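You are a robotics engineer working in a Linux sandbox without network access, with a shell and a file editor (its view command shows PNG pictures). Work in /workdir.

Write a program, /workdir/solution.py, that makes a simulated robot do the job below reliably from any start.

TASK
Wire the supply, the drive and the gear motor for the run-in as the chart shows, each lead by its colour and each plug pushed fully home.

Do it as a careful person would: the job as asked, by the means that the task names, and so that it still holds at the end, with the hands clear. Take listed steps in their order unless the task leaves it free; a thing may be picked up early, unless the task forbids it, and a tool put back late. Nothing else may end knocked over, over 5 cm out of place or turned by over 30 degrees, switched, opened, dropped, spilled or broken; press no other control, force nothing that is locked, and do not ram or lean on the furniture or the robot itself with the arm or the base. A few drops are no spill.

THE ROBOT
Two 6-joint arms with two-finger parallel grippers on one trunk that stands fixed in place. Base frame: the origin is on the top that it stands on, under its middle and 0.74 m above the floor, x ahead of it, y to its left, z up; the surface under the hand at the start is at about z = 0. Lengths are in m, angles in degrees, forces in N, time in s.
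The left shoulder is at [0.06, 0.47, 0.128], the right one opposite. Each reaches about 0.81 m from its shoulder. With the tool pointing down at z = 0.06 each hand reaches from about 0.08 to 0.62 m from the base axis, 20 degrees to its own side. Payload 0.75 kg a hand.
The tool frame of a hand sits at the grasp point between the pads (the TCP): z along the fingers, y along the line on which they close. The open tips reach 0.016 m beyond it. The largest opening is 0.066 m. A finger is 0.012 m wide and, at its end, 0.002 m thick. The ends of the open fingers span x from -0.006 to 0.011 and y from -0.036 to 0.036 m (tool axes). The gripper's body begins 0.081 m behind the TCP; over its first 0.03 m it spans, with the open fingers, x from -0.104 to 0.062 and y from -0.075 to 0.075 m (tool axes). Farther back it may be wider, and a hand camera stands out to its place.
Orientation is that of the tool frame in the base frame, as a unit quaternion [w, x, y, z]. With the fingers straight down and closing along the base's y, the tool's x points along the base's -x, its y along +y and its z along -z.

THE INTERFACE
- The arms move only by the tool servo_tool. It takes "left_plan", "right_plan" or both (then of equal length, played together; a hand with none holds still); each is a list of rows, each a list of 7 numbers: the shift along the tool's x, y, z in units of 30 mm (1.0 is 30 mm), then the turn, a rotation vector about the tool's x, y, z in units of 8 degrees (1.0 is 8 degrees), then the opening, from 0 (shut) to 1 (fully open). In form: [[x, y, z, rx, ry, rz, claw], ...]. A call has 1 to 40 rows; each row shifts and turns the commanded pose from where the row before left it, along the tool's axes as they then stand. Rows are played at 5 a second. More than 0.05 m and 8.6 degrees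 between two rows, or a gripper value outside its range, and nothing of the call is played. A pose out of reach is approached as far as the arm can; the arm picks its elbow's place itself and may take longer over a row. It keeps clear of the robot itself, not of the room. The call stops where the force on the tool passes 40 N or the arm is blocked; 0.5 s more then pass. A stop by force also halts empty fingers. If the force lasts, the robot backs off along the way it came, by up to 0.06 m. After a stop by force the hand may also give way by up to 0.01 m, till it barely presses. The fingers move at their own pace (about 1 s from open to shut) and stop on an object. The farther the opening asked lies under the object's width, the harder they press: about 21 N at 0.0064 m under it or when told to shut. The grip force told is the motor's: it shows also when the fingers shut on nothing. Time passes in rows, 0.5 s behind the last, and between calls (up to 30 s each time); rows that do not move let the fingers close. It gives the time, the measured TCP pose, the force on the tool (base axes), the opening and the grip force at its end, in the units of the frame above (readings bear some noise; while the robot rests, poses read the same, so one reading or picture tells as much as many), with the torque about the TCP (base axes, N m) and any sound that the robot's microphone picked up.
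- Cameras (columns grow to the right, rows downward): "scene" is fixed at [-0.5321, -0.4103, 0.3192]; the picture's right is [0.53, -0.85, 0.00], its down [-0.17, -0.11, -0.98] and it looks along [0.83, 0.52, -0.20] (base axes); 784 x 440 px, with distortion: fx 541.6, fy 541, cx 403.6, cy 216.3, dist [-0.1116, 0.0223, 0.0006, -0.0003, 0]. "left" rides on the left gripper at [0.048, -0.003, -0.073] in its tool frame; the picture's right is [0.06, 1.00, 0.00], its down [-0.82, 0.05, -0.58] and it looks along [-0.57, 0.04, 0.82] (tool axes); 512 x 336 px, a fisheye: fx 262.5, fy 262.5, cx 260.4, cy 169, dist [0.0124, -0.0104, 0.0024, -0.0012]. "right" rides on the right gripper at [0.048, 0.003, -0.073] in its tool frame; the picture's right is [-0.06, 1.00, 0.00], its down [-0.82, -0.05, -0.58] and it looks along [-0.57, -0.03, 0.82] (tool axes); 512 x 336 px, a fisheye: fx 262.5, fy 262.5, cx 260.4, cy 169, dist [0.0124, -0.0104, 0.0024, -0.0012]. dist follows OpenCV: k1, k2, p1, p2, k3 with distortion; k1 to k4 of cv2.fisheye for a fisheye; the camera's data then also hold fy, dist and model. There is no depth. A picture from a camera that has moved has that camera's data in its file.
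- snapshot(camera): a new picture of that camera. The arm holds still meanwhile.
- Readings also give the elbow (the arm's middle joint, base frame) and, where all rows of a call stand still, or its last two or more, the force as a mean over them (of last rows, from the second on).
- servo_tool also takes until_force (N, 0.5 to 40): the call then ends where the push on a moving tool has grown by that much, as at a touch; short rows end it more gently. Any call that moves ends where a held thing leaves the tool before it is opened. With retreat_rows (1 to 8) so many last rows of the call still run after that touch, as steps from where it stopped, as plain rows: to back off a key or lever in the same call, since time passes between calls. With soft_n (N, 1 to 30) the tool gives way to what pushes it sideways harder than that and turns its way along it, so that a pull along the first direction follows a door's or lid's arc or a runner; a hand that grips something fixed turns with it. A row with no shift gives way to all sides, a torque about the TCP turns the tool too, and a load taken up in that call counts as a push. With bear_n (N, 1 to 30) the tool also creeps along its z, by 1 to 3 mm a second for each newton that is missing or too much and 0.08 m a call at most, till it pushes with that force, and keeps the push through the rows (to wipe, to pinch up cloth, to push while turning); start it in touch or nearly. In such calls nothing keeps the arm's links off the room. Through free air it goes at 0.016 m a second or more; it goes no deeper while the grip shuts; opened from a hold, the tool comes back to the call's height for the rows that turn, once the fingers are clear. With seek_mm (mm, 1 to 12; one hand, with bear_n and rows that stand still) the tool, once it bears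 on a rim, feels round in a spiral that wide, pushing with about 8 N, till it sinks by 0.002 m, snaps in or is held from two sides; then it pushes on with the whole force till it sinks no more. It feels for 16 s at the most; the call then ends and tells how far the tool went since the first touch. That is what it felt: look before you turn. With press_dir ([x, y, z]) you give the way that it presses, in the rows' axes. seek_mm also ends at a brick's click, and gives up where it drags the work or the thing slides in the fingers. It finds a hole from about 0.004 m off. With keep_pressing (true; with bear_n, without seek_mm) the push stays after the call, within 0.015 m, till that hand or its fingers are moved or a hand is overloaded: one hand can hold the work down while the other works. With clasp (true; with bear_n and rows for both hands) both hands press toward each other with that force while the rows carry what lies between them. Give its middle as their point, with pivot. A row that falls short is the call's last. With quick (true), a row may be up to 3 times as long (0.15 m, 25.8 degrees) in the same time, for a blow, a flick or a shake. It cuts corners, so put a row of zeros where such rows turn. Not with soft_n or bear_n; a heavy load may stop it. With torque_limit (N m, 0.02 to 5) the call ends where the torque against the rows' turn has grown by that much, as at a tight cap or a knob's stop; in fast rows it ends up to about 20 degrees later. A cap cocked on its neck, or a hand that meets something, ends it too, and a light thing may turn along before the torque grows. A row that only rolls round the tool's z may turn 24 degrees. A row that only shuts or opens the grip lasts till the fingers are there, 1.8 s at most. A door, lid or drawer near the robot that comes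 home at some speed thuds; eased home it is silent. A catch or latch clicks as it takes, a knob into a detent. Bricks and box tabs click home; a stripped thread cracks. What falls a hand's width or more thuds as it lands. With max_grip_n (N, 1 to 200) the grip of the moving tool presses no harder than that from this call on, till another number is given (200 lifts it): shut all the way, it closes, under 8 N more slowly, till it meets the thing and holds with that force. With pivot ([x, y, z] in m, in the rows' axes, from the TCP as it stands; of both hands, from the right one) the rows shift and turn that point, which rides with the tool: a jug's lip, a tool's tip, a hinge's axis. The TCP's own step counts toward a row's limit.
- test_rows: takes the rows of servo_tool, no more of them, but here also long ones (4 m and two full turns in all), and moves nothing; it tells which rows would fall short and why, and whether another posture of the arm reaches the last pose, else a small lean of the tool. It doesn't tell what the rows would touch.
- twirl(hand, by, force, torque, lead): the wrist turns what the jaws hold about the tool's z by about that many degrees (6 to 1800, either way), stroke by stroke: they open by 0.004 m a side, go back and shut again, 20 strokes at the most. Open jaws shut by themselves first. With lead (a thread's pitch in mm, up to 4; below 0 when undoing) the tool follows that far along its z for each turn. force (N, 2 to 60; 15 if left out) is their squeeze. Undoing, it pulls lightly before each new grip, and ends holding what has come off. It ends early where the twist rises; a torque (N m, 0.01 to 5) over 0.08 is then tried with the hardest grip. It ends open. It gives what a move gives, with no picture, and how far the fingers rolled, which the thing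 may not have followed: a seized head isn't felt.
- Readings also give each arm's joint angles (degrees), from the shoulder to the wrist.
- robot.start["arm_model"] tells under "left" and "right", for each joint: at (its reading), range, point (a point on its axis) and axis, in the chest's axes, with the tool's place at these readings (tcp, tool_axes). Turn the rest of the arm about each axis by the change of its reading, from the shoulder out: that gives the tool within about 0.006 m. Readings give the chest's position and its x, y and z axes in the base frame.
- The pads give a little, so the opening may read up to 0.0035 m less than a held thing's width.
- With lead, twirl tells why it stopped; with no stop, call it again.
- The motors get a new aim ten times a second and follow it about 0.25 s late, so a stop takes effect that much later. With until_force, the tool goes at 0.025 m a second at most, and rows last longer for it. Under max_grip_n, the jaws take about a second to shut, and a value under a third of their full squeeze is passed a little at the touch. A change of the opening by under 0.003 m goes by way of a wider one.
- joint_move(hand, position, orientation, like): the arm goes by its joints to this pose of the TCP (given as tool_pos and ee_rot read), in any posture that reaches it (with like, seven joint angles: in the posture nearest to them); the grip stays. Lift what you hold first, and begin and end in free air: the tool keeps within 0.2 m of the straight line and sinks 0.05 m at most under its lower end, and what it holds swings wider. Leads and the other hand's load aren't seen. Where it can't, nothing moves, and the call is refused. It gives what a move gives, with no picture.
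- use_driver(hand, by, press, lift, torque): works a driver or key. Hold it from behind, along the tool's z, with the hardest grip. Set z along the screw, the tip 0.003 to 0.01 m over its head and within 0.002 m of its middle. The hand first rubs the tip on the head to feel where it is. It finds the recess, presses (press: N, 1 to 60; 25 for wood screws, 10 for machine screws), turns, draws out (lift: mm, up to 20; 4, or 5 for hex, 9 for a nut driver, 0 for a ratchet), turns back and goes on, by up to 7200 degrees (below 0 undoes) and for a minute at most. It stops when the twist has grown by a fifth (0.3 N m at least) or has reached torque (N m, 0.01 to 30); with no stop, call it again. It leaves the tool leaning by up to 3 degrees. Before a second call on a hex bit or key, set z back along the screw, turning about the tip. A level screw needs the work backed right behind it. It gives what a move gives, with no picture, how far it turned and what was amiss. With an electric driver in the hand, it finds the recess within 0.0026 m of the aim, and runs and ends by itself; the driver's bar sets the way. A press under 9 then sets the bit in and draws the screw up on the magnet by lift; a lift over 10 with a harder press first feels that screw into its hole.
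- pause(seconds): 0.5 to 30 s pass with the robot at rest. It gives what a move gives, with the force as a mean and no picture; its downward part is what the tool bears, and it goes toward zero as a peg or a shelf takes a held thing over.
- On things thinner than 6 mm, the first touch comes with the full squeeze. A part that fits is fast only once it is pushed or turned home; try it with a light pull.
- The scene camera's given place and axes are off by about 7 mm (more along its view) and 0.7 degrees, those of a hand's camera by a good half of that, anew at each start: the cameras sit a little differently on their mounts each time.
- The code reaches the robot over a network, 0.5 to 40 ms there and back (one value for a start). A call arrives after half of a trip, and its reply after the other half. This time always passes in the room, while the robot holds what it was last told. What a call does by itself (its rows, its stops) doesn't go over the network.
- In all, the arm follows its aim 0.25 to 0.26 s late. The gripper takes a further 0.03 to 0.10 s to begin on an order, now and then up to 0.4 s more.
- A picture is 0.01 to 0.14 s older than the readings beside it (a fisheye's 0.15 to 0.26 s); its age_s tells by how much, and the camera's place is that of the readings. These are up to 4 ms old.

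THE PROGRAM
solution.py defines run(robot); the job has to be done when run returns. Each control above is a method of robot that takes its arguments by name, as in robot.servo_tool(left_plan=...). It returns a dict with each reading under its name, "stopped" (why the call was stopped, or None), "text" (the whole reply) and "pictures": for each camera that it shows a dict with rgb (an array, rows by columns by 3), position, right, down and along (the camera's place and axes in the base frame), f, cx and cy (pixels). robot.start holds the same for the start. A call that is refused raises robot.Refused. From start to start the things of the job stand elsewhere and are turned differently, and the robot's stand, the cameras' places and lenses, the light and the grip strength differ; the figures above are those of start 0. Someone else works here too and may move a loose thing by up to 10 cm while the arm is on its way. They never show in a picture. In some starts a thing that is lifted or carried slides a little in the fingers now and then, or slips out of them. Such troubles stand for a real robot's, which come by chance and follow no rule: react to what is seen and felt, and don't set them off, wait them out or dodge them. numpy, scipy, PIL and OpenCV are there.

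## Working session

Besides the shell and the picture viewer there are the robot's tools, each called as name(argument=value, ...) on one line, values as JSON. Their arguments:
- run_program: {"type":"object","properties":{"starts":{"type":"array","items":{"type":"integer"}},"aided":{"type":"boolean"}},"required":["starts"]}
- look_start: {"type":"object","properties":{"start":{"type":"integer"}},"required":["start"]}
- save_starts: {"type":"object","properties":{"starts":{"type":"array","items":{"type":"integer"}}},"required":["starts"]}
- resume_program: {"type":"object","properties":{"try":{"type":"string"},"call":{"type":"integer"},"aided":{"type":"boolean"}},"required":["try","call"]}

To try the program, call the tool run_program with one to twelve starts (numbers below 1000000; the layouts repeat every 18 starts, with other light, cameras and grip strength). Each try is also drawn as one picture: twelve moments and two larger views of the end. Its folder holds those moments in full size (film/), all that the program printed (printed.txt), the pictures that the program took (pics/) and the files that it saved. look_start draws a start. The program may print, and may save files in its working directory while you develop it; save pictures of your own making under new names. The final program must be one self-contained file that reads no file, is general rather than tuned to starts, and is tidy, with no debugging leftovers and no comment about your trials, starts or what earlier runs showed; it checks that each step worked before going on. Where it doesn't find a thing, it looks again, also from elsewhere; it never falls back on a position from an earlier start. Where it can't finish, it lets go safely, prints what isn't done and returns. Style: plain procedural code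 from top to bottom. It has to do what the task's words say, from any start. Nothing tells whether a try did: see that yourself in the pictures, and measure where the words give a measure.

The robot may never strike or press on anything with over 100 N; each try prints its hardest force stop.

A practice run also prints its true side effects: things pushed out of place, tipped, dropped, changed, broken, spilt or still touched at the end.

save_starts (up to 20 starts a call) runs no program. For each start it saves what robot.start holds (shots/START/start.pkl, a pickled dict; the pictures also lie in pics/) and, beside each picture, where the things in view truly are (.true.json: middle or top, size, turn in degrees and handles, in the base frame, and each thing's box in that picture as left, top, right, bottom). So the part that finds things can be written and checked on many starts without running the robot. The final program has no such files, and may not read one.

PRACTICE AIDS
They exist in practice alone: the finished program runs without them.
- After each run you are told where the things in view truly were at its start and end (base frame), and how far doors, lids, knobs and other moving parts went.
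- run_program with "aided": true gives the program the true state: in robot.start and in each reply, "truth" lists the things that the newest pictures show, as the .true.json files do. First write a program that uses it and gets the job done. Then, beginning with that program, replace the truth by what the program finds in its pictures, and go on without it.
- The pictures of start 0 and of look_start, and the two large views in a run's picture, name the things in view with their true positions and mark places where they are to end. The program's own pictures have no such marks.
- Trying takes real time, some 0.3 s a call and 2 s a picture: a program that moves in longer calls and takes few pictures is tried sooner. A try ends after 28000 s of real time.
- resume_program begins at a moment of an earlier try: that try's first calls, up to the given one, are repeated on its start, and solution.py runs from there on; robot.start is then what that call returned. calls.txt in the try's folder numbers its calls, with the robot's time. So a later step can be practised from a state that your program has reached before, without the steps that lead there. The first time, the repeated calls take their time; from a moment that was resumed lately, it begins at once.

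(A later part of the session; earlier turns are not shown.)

```bash
cd /workdir; sed -n '/^\[494\] GRIP/,/^\[632\] GRIP/p;/^\[646\] GRIP/,/^\[743\] ==/p' runs/038_start18/notes.txt | cut -c1-100 | awk '/held/{last=$0; n++; if(n==1) print; next} {n=0; print}' | sed 's/\[0. 0. 0.\]//; s/   */ /g' | grep -v checkpoint
```

```text
[494] GRIP right orange MOTOR body [-0.23 -0.07] 61 s/p/r 0 19 5 open 0.031 cost 0.4
[498] close fit 1.0 [-0.1 0.4 0. ] 0.5
[501] shut 0.0 0.0137 [ 2.4 -0.2 -1. ]
[502] pull [-0.2291 -0.0714] to [-0.13 0.093 0.24 ] 40 end [-0.1243 -0.2338] -> [-0.1686 -0.1103]
[506] held 0.96 [ 8. 0.1 -13.2] [-0.9 17.7 -0.3]
[506] tip [-32.7 1.7 4.8] off [0.2 0. 0.1]
[513] push 0 [-3.2 1. 0.1] [-2.2 1.8 1.4] 
[514] push 3 [-1.6 0.9 -1.4] [ -6.7 -10.2 -1.9] 
[515] push 7 [-0.9 0.7 -2. ] [ -9.1 -14. -1. ] 
[516] push 10 [-0.8 0.8 -2. ] [-12.1 -10.2 -0.4] 
[517] push 14 [-0.5 0.7 -1.9] [-15.4 -15.8 0.4] 
[518] held 0.88 [ 7.8 -0.1 -14.6] [-1.4 17.5 -0.4]
[518] tip [ 0.1 0.1 -3.8] off [-0.2 0.3 0.6]
[520] held 0.96 [ 8.1 -0. -13.6] [-1. 16.7 -0.3]
[520] tip [-26.7 0.3 1.6] off [-0.2 0.2 0.3]
[526] push 1 [-1.7 0.2 0.3] [-5.2 -6.2 -1.2] 
[527] push 5 [-0.6 0.2 -1.6] [ -8.4 -11.3 -0.5] 
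[528] push 8 [-0.3 0.2 -1.6] [ -9.9 -15.5 1.3] 
[529] push 12 [ 0.4 0.3 -1.5] [-12. -13.2 2.4] 
[530] push 15 [ 0.7 0.4 -1.6] [-14.9 -16.9 2.1] 
[531] held 0.88 [ 8. -0.2 -14.5] [-1.5 16.5 -0.5]
[531] tip [ 0.2 -0.4 -2.4] off [0.4 0.8 0.3]
[533] held 0.94 [ 8.3 -0. -13.9] [-1.1 16. -0.3]
[533] tip [-28.6 2.4 1.1] off [0.2 0.1 0.1]
[540] push 0 [-2.2 1.1 -0.5] [-5. -7.6 -1. ] 
[541] push 4 [-0.6 0.4 -2.1] [ -7.7 -11.2 2.7] 
[542] push 7 [-0.3 0.4 -2. ] [-8.2 -3.1 -5.8] 
[543] push 11 [ 0.4 0.6 -1.8] [-10.2 -9.8 3.8] 
[544] push 14 [ 0.8 0.6 -2. ] [-13. -15.7 3.2] 
[545] push 18 [ 1.6 0.6 -2. ] [-15.7 -14.3 3.2] 
[546] held 0.85 [ 7.5 -0.3 -12.7] [-1.8 15.8 -0.5]
[546] tip [ 0.6 -0.3 0. ] off [0.1 0.6 0.4]
[548] held 0.96 [ 7.6 -0.2 -12.9] [-1.2 15.8 -0.4]
[548] tip [-27.1 1.2 1.6] off [-0.4 0.1 0.4]
[555] push 1 [-1.8 0.1 0.6] [ -5.9 -12.5 1. ] 
[556] push 4 [-0.8 0.2 0.5] [ -9.6 -15.9 3.4] 
[557] push 8 [-0.4 0.1 0.2] [-11.4 -14.1 5.3] 
[558] push 11 [ 0.2 0.4 -0.3] [-11.1 -11.7 5.5] 
[559] push 15 [ 0.8 0.6 -1.4] [-14.6 -17.2 4.4] 
[560] push 18 [ 0.9 0.7 -1.8] [-16. -15. 4.5] 
[561] held 0.9 [ 7.2 -0.3 -13.2] [-2. 15.6 -0.6]
[561] tip [ 0.4 0.1 -3.5] off [-0.2 0.4 0.5]
[563] held 0.96 [ 7.7 -0.2 -12.7] [-1.4 15.1 -0.4]
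[563] tip [-28.1 1.5 2. ] off [0.2 0. 0. ]
[568] push 1 [-2.1 0.4 -0.1] [-4.8 -9.5 -0.2] 
[569] push 4 [-1.7 0.5 -0.8] [ -7.8 -12.3 2. ] 
[570] push 8 [-1.7 0.6 -1. ] [ -9.6 -12. 2.6] 
[571] push 11 [-1.7 0.7 -1.1] [-12.9 -11.6 3. ] 
[572] push 15 [-0.9 1. -2.8] [-16.1 -18.2 2.5] 
[573] held 0.95 [ 7.4 -0.3 -14.9] [-2. 14.8 -0.6]
[573] tip [-0.2 1.8 -5.7] off [-0.2 0.3 0.7]
[575] held 0.93 [ 7.7 -0.2 -13.9] [-1.7 14.1 -0.5]
[575] tip [-27.4 2.7 2.2] off [-0. 0.2 0.1]
[582] push 2 [-1.9 0.6 0.2] [-5.3 -8.9 -0.3] 
[583] push 5 [-0.5 1.7 -2.1] [-6.1 -9.2 -1.9] 
[584] push 9 [-0.6 1.9 -2. ] [-6.7 -2.3 -7.8] 
[585] push 12 [ 0.4 1.4 -3.3] [-11.7 -12.2 -1.3] 
[586] push 16 [ 0.3 1.3 -3.3] [-11. -2.2 -5.4] 
[587] held 0.93 [ 7.2 -0.2 -14.2] [-1.5 14. -0.4]
[587] tip [ 0.3 -0. -4.1] off [-0.4 0.3 0.6]
[589] lay down at [-0.1194 -0.061 0.0198] [58.2811 18.9249 5.2865] 
[594] == LEAD orange 6 [0, 0, 6, 0] {'orange': 3.9}
[596] survey right -0.11 0.06 0 [([-0.115, -0.061], 47, 0, 1.0), ([-0.147, -0.199], -111, 0, 1.0)]
[596] GRIP right orange MOTOR body [-0.115 -0.061] 47 s/p/r 0 19 0 open 0.031 cost 0.3
[600] close fit 1.0 [0.4 0.2 0. ] 0.2
[603] shut 0.0 0.0147 [-0.1 0.4 0.3]
[604] pull [-0.114 -0.0613] to [-0.13 0.093 0.265] 60 end [-0.1468 -0.1987] -> [-0.1627 -0.1027]
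 !! call 605 None [('right hand out of reach, approached as far as the arm can', 'row 13 (row 13: 
[610] held 0.92 [ 10.8 -0.2 -16.4] [-0.2 19.1 -0.1]
[610] tip [-27.8 -1.4 -3. ] off [ 0.5 -0.9 -0. ]
[617] push 1 [-0.3 0.9 -0.1] [-1.7 -8.3 -1.6] 
[618] push 5 [ 1.2 1.2 -0. ] [-5.1 -7.8 -0.4] 
[619] push 8 [1.9 1.3 0.1] [ -7. -10.5 1. ] 
[620] push 12 [3.4 1.3 0.1] [-7.8 -8.9 3.3] 
[621] push 15 [ 3.4 1.3 -0. ] [-5.8 5.4 -6. ] [ 0. -0.8 -0.2]
[622] push 19 [ 4.1 1. -0.7] [-8. 6.2 5.9] [ 0. -1.4 -0.4]
[623] push 22 [ 5.1 1. -1.3] [-10.2 6.1 5.2] [ 0. -1.8 -0.1]
 !! call 624 None [('heard', 'snap')]
[624] push 26 [ 7.5 1.1 -1.2] [-8.4 10. -6.9] [ 0. -2. 0.6]
[625] push 28 [ 8.5 1.2 -1.3] [-12.2 -2.9 0.2] [ 0. -2. 0.6]
[630] home? MOTOR 1.0 1.0 [-0.3 -0.1 0.1] [ 0.2 -0.2 1.3]
[630] == LEAD orange 7 [0, 0, 0, 0] {'orange': -4.1}
[632] survey right -0.13 0.1 -20 [([-0.151, -0.18], -119, 0, 1.0)]
[632] GRIP right orange None cable [-0.164 -0.088] 130 s/p/r 180 0 0 open 0.020 cost 3.8
[646] GRIP right orange motor POWER body [-0.177 -0.239] -120 s/p/r 8 19 -18 open 0.033 cost 2.0
[650] close fit 0.99 [-0.1 -0.4 0. ] 0.1
[653] shut 0.0 0.014 [-0.5 0.1 0.4]
[657] held 1.0 [ 10.8 -0.3 -19.8] [-1. 19.4 -0.3]
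[657] tip [-26. -1.8 -0.9] off [-0.1 -0.3 -0. ]
[664] push 1 [-0.1 -0.8 -0.8] [-2.5 -6.1 -1.4] 
[665] push 4 [ 2.4 0. -0.3] [-6.2 -7.5 0.5] 
[666] push 8 [ 4.2 0.2 -0.2] [-8.7 -8.8 2.1] 
[667] push 11 [ 6.5 0. -0.4] [-10.2 -5.3 4.2] [ 0. -0. 0.1]
 !! call 668 None [('heard', 'snap')]
[668] push 15 [ 9.6 0.1 -0.8] [-11.9 -6.6 4. ] [ 0. -0.1 0.2]
[669] push 17 [ 9.7 0.1 -1.2] [-15.7 -9.2 7. ] [ 0. -0.1 0.2]
[674] home? motor POWER 1.0 1.0 [0.5 0. 0.1] [-0.3 -0.3 0.3]
[676] home? motor ENCODER 0.82 1.0 [0.8 0.1 0.1] [ 0.4 -0.4 -0.4]
[678] home? motor POWER 1.0 1.0 [0.6 0.2 0.1] [-0.5 -0.3 0.5]
[680] home? ENCODER 1.0 1.0 [ 0.6 -0.2 0.1] [-0.3 -0.3 1.5]
[682] home? MOTOR 1.0 1.0 [-6.2 -0. 0. ] [ 1.1 -0.2 1.6]
[686] push 5 [ 1.9 0. -0. ] [-3.7 -0.5 2.5] 
[687] push 9 [ 2.1 0.3 -0.1] [ -9.1 -15.6 2.1] 
[688] push 12 [ 2.2 0.5 -0.3] [-11.7 -12.4 6. ] 
[689] push 16 [ 2.6 0.6 -0.2] [-13.5 -18.2 5.5] 
[694] home? MOTOR 1.0 1.0 [-5.5 0.1 0.1] [-0.2 -0.4 -0.1]
[698] push 6 [ 2.6 -0. -1.7] [-2.1 2.5 -7.1] 
[699] push 10 [ 2.6 0. -1.6] [-2.9 0.4 -6.9] [0. 0.1 1.1]
[700] push 13 [ 2.6 0.1 -1.6] [-4.7 5.6 -6.6] [0. 0.2 2.1]
[701] push 17 [ 2.6 0.1 -1.4] [-8.2 4.5 -7.9] [0. 0.2 3. ]
[706] home? MOTOR 1.0 1.0 [-4.9 -0. 0. ] [-0.2 -0.1 1.4]
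[710] push 8 [ 4.1 -0.1 -0.2] [-5. -8.2 1.7] 
[711] push 11 [ 4. -0. -0.2] [-5.2 1.5 -3.1] [0. 0.1 0.1]
[712] push 15 [ 4.1 0.1 -0.3] [-8.6 2. 4.3] [0. 0.2 0.2]
[713] push 18 [ 4.4 0.2 -0.7] [-11.3 -3.4 8.3] [0. 0.4 0.2]
[714] push 22 [ 7.6 0.4 -0.8] [-9.8 -3.9 2.7] [0. 0.5 0.5]
[715] push 25 [ 8. 0.6 -0.9] [-15.5 -13.5 4.2] [0. 0.4 0.9]
[716] push 29 [ 7.9 0.6 -1. ] [-14.8 3.1 0.9] [0. 0.3 1.2]
[717] push 32 [ 7.9 0.6 -0.9] [-16.7 4.5 1.1] [0. 0.1 1.5]
[718] push 36 [ 8.1 0.6 -0.7] [-22.3 -9.9 6.7] [0. 0.1 1.6]
[723] home? - 0.92 1.0 [-0.7 0.2 0.1] [-0.1 -0.5 -1.4]
[725] home? + 1.0 1.0 [-0.6 0.1 0. ] [-0.1 -0.1 -0.1]
[729] home? 0 V 1.0 1.0 [-3.1 0. 0.1] [ 0.6 -0.5 -0.1]
[733] push 14 [10.6 0. -0.7] [-3. -0.6 2.5] 
[734] push 18 [10.9 0.1 -0.4] [-6.6 -4.8 -2.2] [ 0. -0.1 0.3]
[735] push 21 [13.3 0.1 -0.8] [-16.8 12. 5.1] [ 0. -0.4 0.4]
[736] push 25 [13.6 -0. -1.1] [-24.4 14.4 9.3] [ 0. -0.6 0.6]
[741] home? 0 V 0.88 1.0 [-0.8 -0.2 0.1] [ 0.4 -0.4 -0. ]
[743] home? 24 V 0.95 1.0 [0.3 0.1 0. ] [ 0.5 -0. 0.4]
[743] == LEAD orange 7 [0, 0, 1, 0] {'orange': -3.1}
```

```bash
cd /workdir; cat > /tmp/att.py <<'E'
import re,glob,sys
import numpy as np
for f in sorted(sum([glob.glob('/workdir/runs/%s*/notes.txt'%r) for r in sys.argv[1:]],[])):
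    out=[]; cur=None
    for l in open(f):
        m=re.search(r'GRIP (\w+) (\w+) (.*) body',l)
        if 'GRIP' in l or '== LEAD' in l or 'home?' in l:
            if cur and cur['a']: out.append(cur)
            cur={'n':m.group(1)[0]+' '+m.group(3).replace('motor ','m'),'a':[],'dz':None} if m and m.group(3)!='None' else None; new=True
        if cur is None: continue
        v=lambda s:[float(x) for x in re.findall(r'-?\d+\.?\d*',s)]
        if ' shut ' in l: cur['dz']=v(l)[-1]
        if '   tip' in l: new=True
        if '   push' in l:
            if new: cur['a'].append([]); new=False
            cur['a'][-1].append(v(l)[2:5])
        if "'snap'" in l: cur['snap']=1
    s=[]
    for c in out:
        t=''.join('j' if a[-1][0]>3.4 else 'm' for a in c['a'])
        if c.get('snap'):
            e=next(p for p in c['a'][-1] if p[0]>2.4); t=t[:-1]+'S(%.1f,%.1f)'%(e[1],e[2])
        s.append('%s[%+.0f] %s'%(c['n'],c['dz'],t))
    print(f.split('/')[-2],' | '.join(s))
E
python3 /tmp/att.py 029 035 037 038
```

```text
035_start10 l 24 V[+0] S(0.2,-0.5) | l +[+0] S(-0.4,-0.6) | l 0 V[-1] S(-0.0,0.0) | l -[+0] S(0.1,-0.2) | r ENCODER[-1] S(0.1,-0.4) | r mENCODER[+0] jjjS(-0.5,-1.1) | r mPOWER[-0] S(-0.5,-0.2) | r MOTOR[-0] mmmjjj | r MOTOR[-1] mmS(0.2,-0.4)
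035_start12 r mENCODER[-0] S(0.1,-1.3) | r ENCODER[-0] S(0.1,-0.3) | l 24 V[-0] S(-0.1,0.1) | l +[-0] S(-0.2,-0.8) | r mPOWER[-0] S(0.1,-0.2) | r MOTOR[+1] S(-0.3,-0.4) | l 0 V[-0] S(-0.1,0.3) | l -[+0] S(0.2,-0.2)
035_start13 r mENCODER[-0] S(-0.5,-0.2) | r ENCODER[+0] S(0.1,-0.4) | l 24 V[-1] S(0.2,-0.3) | r +[+0] S(0.2,0.1) | r 0 V[+1] jS(0.8,-3.0) | l -[-1] S(0.1,0.5) | r mPOWER[-0] S(-0.2,-0.0) | r MOTOR[+0] S(0.6,-0.5)
035_start14 r mENCODER[-0] S(-0.0,-0.2) | r ENCODER[+2] S(0.5,0.2) | r mPOWER[+0] S(0.0,-0.2) | r MOTOR[+2] jjjjjj | r MOTOR[-1] S(0.6,-1.3) | l 24 V[-0] S(-0.1,-0.6) | l +[-1] S(-0.1,-0.5) | l 0 V[+0] S(0.2,-0.8) | l -[-0] S(0.3,-0.2)
035_start17 l 24 V[-1] S(-0.5,-0.4) | l +[+1] S(-0.2,-0.3) | l 0 V[+1] S(0.2,-0.3) | l -[+1] S(-0.1,-0.3) | r mENCODER[-0] S(-0.3,-0.7) | r mPOWER[-0] S(-0.2,-0.5) | r ENCODER[-1] S(0.3,-0.7) | r MOTOR[+0] S(0.1,0.8)
037_start11 r -[+1] S(1.0,0.9) | r 0 V[-1] S(-0.3,0.7) | l MOTOR[+0] jjjjS(-0.9,-0.2) | l mPOWER[+2] S(-0.6,0.7) | r +[-1] S(-0.2,-0.1) | r 24 V[-1] S(-0.4,0.2)
038_start18 r mENCODER[-0] S(0.4,-0.6) | r ENCODER[+0] S(0.4,0.2) | l 0 V[-1] S(0.4,0.2) | l -[+9] mmmjS(-1.2,0.7) | l 24 V[-0] jjS(-0.1,0.0) | l +[+1] S(0.3,-1.8) | r MOTOR[-1] mmmmmm | r MOTOR[+0] S(1.3,0.1) | r mPOWER[+0] S(0.2,-0.2) | r mPOWER[-1] S(0.1,0.4) | r MOTOR[+0] mmmmmm | r MOTOR[+2] S(0.2,-0.3)
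038_start19 l 24 V[+0] S(0.1,-0.6) | l +[+2] S(0.0,-0.8) | r mPOWER[+0] S(0.0,-0.4) | r MOTOR[+0] S(-0.0,-0.0) | r mENCODER[+0] S(-0.3,-0.7) | l 0 V[+0] S(0.2,-1.0) | l -[-0] S(-0.4,0.2) | r mENCODER[-0] S(0.1,-0.3) | r ENCODER[+1] S(0.1,-0.5)
038_start20 r mENCODER[-1] S(-0.3,-0.6) | r ENCODER[-0] S(0.2,0.2) | l 24 V[-0] S(0.2,-0.5) | l +[+0] S(-0.3,-0.5) | r mPOWER[-0] S(-0.4,-0.9) | r MOTOR[+0] S(-0.3,-0.3) | l 0 V[+0] S(-0.0,0.2) | l -[-1] S(-0.1,-0.0)
038_start21 r mENCODER[-1] S(-0.1,-0.9) | r ENCODER[+0] S(0.3,-0.3) | l 0 V[+1] S(0.0,-1.7) | r -[-1] S(-0.0,-0.3) | l 24 V[+0] S(-0.5,-0.1) | l +[-0] mS(-0.2,0.0) | r mPOWER[-1] S(-0.5,-0.4) | r MOTOR[+1] S(0.1,-0.2)
038_start22 l 24 V[+0] S(0.4,-0.1) | l +[-1] S(-0.1,-1.6) | r mENCODER[-0] S(0.4,-0.5) | r ENCODER[-0] S(0.5,-0.3) | l 0 V[-0] mS(-0.2,0.2) | l -[+1] mS(0.4,-0.1) | r mPOWER[+0] S(0.3,-0.1) | r MOTOR[-0] S(0.6,-0.1)
038_start23 
```

```bash
cd /workdir; cat > /tmp/att2.py <<'E'
import re,glob,sys
for f in sorted(sum([glob.glob('/workdir/runs/%s*/notes.txt'%r) for r in sys.argv[1:]],[])):
    L=open(f).read().split('\n'); name=None; seq=[]; snap=False; held=None
    v=lambda s:[float(x) for x in re.findall(r'-?\d+\.?\d*',s)]
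    for l in L:
        if '   push' in l: seq.append(v(l)); continue
        if "'snap'" in l: snap=True; continue
        if seq:
            if not snap and seq[-1][2]>3.4 and 'held' in l: print(f.split('/')[-2],name,int(seq[-1][0]),'cmd',seq[-1][1],'pos',seq[-1][2:5],'F',seq[-1][5:8],'F0',seq[0][5],'depths',[s[2] for s in seq[-5:]],'tilt',held[-2],'yaw',held[-3])
            seq=[]; snap=False
        if '  held' in l: held=v(l)
        m=re.search(r'GRIP (\w+) (\w+) (.*) body',l)
        if m: name=m.group(1)[0]+' '+m.group(3)
E
python3 /tmp/att2.py 035 037 038; sed -n '/^\[837\] GRIP/,/^\[928\] ==/p' runs/038_start18/notes.txt | grep -v push | cut -c1-100 | awk '/held/{last=$0; n++; if(n==1) print; next} {n=0; print}' | sed 's/   */ /g' | head -30; sed -n '/^\[837\] GRIP/,/^\[928\] ==/p' runs/038_start18/notes.txt | grep push | head -16 | cut -c1-70
```

```text
035_start10 r motor ENCODER 332 cmd 12.0 pos [5.6, 0.4, -1.8] F [-22.7, -6.2, 7.4] F0 -2.5 depths [1.4, 4.4, 5.3, 5.6] tilt 8.1 yaw -9.1
035_start10 r motor ENCODER 344 cmd 13.0 pos [6.1, 0.1, -2.2] F [-22.3, -6.0, 6.9] F0 -2.1 depths [2.1, 5.1, 5.8, 6.1] tilt -18.0 yaw -6.0
035_start10 r motor ENCODER 357 cmd 16.0 pos [10.2, -1.2, -1.9] F [-19.1, -8.2, 7.1] F0 -2.3 depths [1.9, 4.9, 7.6, 8.7, 10.2] tilt -5.6 yaw -8.4
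035_start10 r MOTOR 488 cmd 36.0 pos [16.2, 0.1, -2.6] F [-21.0, -15.1, -1.4] F0 -1.0 depths [13.5, 14.1, 15.0, 15.6, 16.2] tilt 30.0 yaw -2.5
035_start10 r MOTOR 506 cmd 37.0 pos [14.8, -1.4, -2.4] F [-22.8, -19.7, 3.6] F0 -0.6 depths [10.4, 10.7, 10.9, 14.2, 14.8] tilt 31.2 yaw -0.6
035_start10 r MOTOR 527 cmd 40.0 pos [15.1, 1.5, -1.4] F [-20.2, -4.6, -5.7] F0 -1.1 depths [13.4, 14.1, 14.5, 14.8, 15.1] tilt 32.9 yaw -0.1
035_start13 r 0 V 193 cmd 37.0 pos [10.4, 1.1, -0.0] F [-11.9, -12.4, 4.5] F0 -2.0 depths [7.2, 9.0, 9.7, 9.6, 10.4] tilt 20.4 yaw 0.2
035_start14 r MOTOR 232 cmd 29.0 pos [6.7, 0.4, -0.8] F [-19.2, -17.8, 2.2] F0 -2.5 depths [5.3, 5.6, 6.2, 6.6, 6.7] tilt 5.7 yaw 1.2
035_start14 r MOTOR 247 cmd 29.0 pos [6.0, 0.1, -0.7] F [-23.2, -21.3, 9.3] F0 -3.3 depths [4.6, 5.0, 5.6, 6.0, 6.0] tilt 5.9 yaw 0.0
035_start14 r MOTOR 265 cmd 29.0 pos [6.6, 0.5, -1.0] F [-19.6, -15.9, 6.7] F0 -3.1 depths [4.8, 5.1, 5.8, 6.5, 6.6] tilt 6.2 yaw 0.0
035_start14 r MOTOR 282 cmd 26.0 pos [7.1, 0.3, -0.3] F [-21.9, -23.0, 8.1] F0 -3.5 depths [4.4, 5.2, 6.0, 7.1, 7.1] tilt 6.5 yaw 0.1
035_start14 r MOTOR 297 cmd 28.0 pos [6.2, -0.2, -0.8] F [-21.2, -26.0, 4.7] F0 -3.5 depths [4.7, 5.3, 5.8, 6.1, 6.2] tilt 6.6 yaw 0.4
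035_start14 r MOTOR 313 cmd 29.0 pos [6.5, 1.1, -0.9] F [-19.7, -14.4, 2.0] F0 -2.1 depths [4.5, 5.2, 5.7, 6.1, 6.5] tilt 6.7 yaw -0.4
037_start11 l MOTOR 184 cmd 22.0 pos [5.7, -0.7, 1.6] F [28.1, -18.7, -3.3] F0 7.2 depths [3.8, 4.9, 5.2, 5.7, 5.7] tilt 4.8 yaw 0.1
037_start11 l MOTOR 202 cmd 28.0 pos [4.6, -1.2, 0.1] F [31.3, -13.4, -3.4] F0 10.0 depths [4.2, 4.6, 4.6, 4.7, 4.6] tilt 5.0 yaw -0.3
037_start11 l MOTOR 220 cmd 28.0 pos [5.9, -1.8, 1.2] F [31.4, -14.2, -0.2] F0 9.8 depths [5.5, 6.0, 6.0, 5.9, 5.9] tilt 5.1 yaw 0.2
037_start11 l MOTOR 235 cmd 18.0 pos [6.6, -0.6, 1.3] F [22.2, -15.5, -2.4] F0 3.6 depths [3.2, 4.5, 5.6, 6.1, 6.6] tilt 14.5 yaw 0.6
038_start18 l - 291 cmd 36.0 pos [9.1, -0.5, -0.7] F [-19.7, 14.2, 3.6] F0 -3.2 depths [7.4, 8.1, 8.5, 8.6, 9.1] tilt 16.7 yaw 0.9
038_start18 l 24 V 405 cmd 26.0 pos [16.1, 0.5, -3.6] F [-21.4, 8.1, -1.8] F0 -1.5 depths [10.2, 12.0, 13.3, 14.3, 16.1] tilt 26.0 yaw -0.5
038_start18 l 24 V 419 cmd 23.0 pos [13.3, -0.1, -2.6] F [-19.3, 5.6, 2.1] F0 -1.8 depths [6.7, 8.8, 10.9, 12.0, 13.3] tilt 23.7 yaw -1.3
[837] GRIP right orange MOTOR body [-0.19 -0.335] -94 s/p/r 188 -27 -11 open 0.033 cost 3.5
[841] close fit 0.99 [0.3 0.3 0. ] 0.1
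[844] shut 0.0 0.0144 [ 0.2 -1.6 0.4]
checkpoint 846
[848] held 0.81 [-13.7 -0.1 -18.1] [180. 26.9 -0. ]
[848] tip [-18.2 -1.2 -1.5] off [-0.2 -0.1 -0.1]
[857] held 0.76 [-13.5 -0. -18.4] [-179.9 26.7 0. ]
[857] tip [-0.6 2.5 -2.6] off [-0. -0. -0.]
[859] held 0.75 [-13.4 -0.3 -18.3] [-179.3 26.4 0.3]
[859] tip [-17.3 1.5 0.9] off [-0.1 -0.1 -0.1]
[870] held 0.72 [-13.1 -0.1 -18.9] [-179.9 26.1 0.1]
[870] tip [-0.6 2.5 -2.6] off [-0. -0. -0.]
[872] held 0.69 [-13.1 -0.2 -18.8] [-179.6 25.9 0.2]
[872] tip [-17.7 1. 0.3] off [-0.3 0. 0.2]
[882] held 0.74 [-13.2 -0.3 -18.7] [-179.5 25.6 0.2]
[882] tip [-0.5 3.3 -0.8] off [-0. -0. -0.]
[884] held 0.69 [-13.3 -0.1 -18.7] [-179.9 25.4 0.1]
[884] tip [-17.5 1.1 -0.6] off [-0.4 0.1 -0. ]
[896] held 0.76 [-13.1 -0.3 -18.8] [-179.5 25. 0.2]
[896] tip [-0.7 2.9 -2.3] off [-0. -0. -0.]
[898] held 0.75 [-12.8 -0.6 -18.8] [-178.8 24.9 0.5]
[898] tip [-18.5 0.7 0.1] off [-0.3 0. -0.1]
[908] held 0.72 [-13.5 -0.3 -18.3] [-179.4 24.7 0.3]
[908] tip [-0.6 4.2 -1. ] off [-0. -0. -0.]
[910] held 0.69 [-13.9 -0.5 -18.2] [-178.9 24.6 0.4]
[910] tip [-17.3 0.7 0.2] off [-0.3 -0.2 -0.3]
[921] held 0.75 [-13.6 -0.1 -18.2] [-179.6 24.4 0.2]
[921] tip [-0.5 1.1 -2.3] off [-0. -0. -0.]
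[923] lay down at [-0.0998 -0.0227 0.0169] [ 84.447 -26.4649 -12.3067] 
checkpoint 928
[852]    push 0 [-0.4 -0.   0.2] [-1.5 -5.5  1.4] [0. 0. 0.]
[853]    push 4 [-0.5  0.6 -0.1] [-3.5  0.9 -0.3] [0. 0. 0.]
[854]    push 7 [-0.5  1.4 -0.5] [-7.7 -9.6  0.9] [0. 0. 0.]
[855]    push 11 [-0.4  2.5 -1.6] [ -8.8 -11.9   0.3] [0. 0. 0.]
[856]    push 14 [-0.3  2.7 -2.2] [-11.3  -9.6  -2.9] [0. 0. 0.]
[865]    push 1 [-0.7  0.2 -0.2] [-3.1 -9.   0.3] [0. 0. 0.]
[866]    push 4 [-0.4  1.9 -1.2] [ -5.5 -10.3  -0.2] [0. 0. 0.]
[867]    push 8 [-0.6  2.  -1.2] [-5.8  5.7 -2.3] [0. 0. 0.]
[868]    push 11 [-0.4  2.6 -1.8] [-10.3  -8.2   1.4] [0. 0. 0.]
[869]    push 15 [-0.5  2.8 -2. ] [-10.7   6.2  -1.4] [0. 0. 0.]
[877]    push 1 [-0.5  1.3  0.3] [-3.8 -7.   1.1] [0. 0. 0.]
[878]    push 5 [-0.5  0.9 -0.7] [-5.2 -3.2  2.3] [0. 0. 0.]
[879]    push 8 [-0.2  2.2 -1.7] [-8.1 -9.   2. ] [0. 0. 0.]
[880]    push 12 [-0.4  2.7 -1.9] [-7.6  7.8 -1.2] [0. 0. 0.]
[881]    push 15 [-0.2  3.2 -2.5] [-12.9 -12.8   0.1] [0. 0. 0.]
[891]    push 1 [-0.   0.3  0.1] [-4.3 -9.   0.3] [0. 0. 0.]
```

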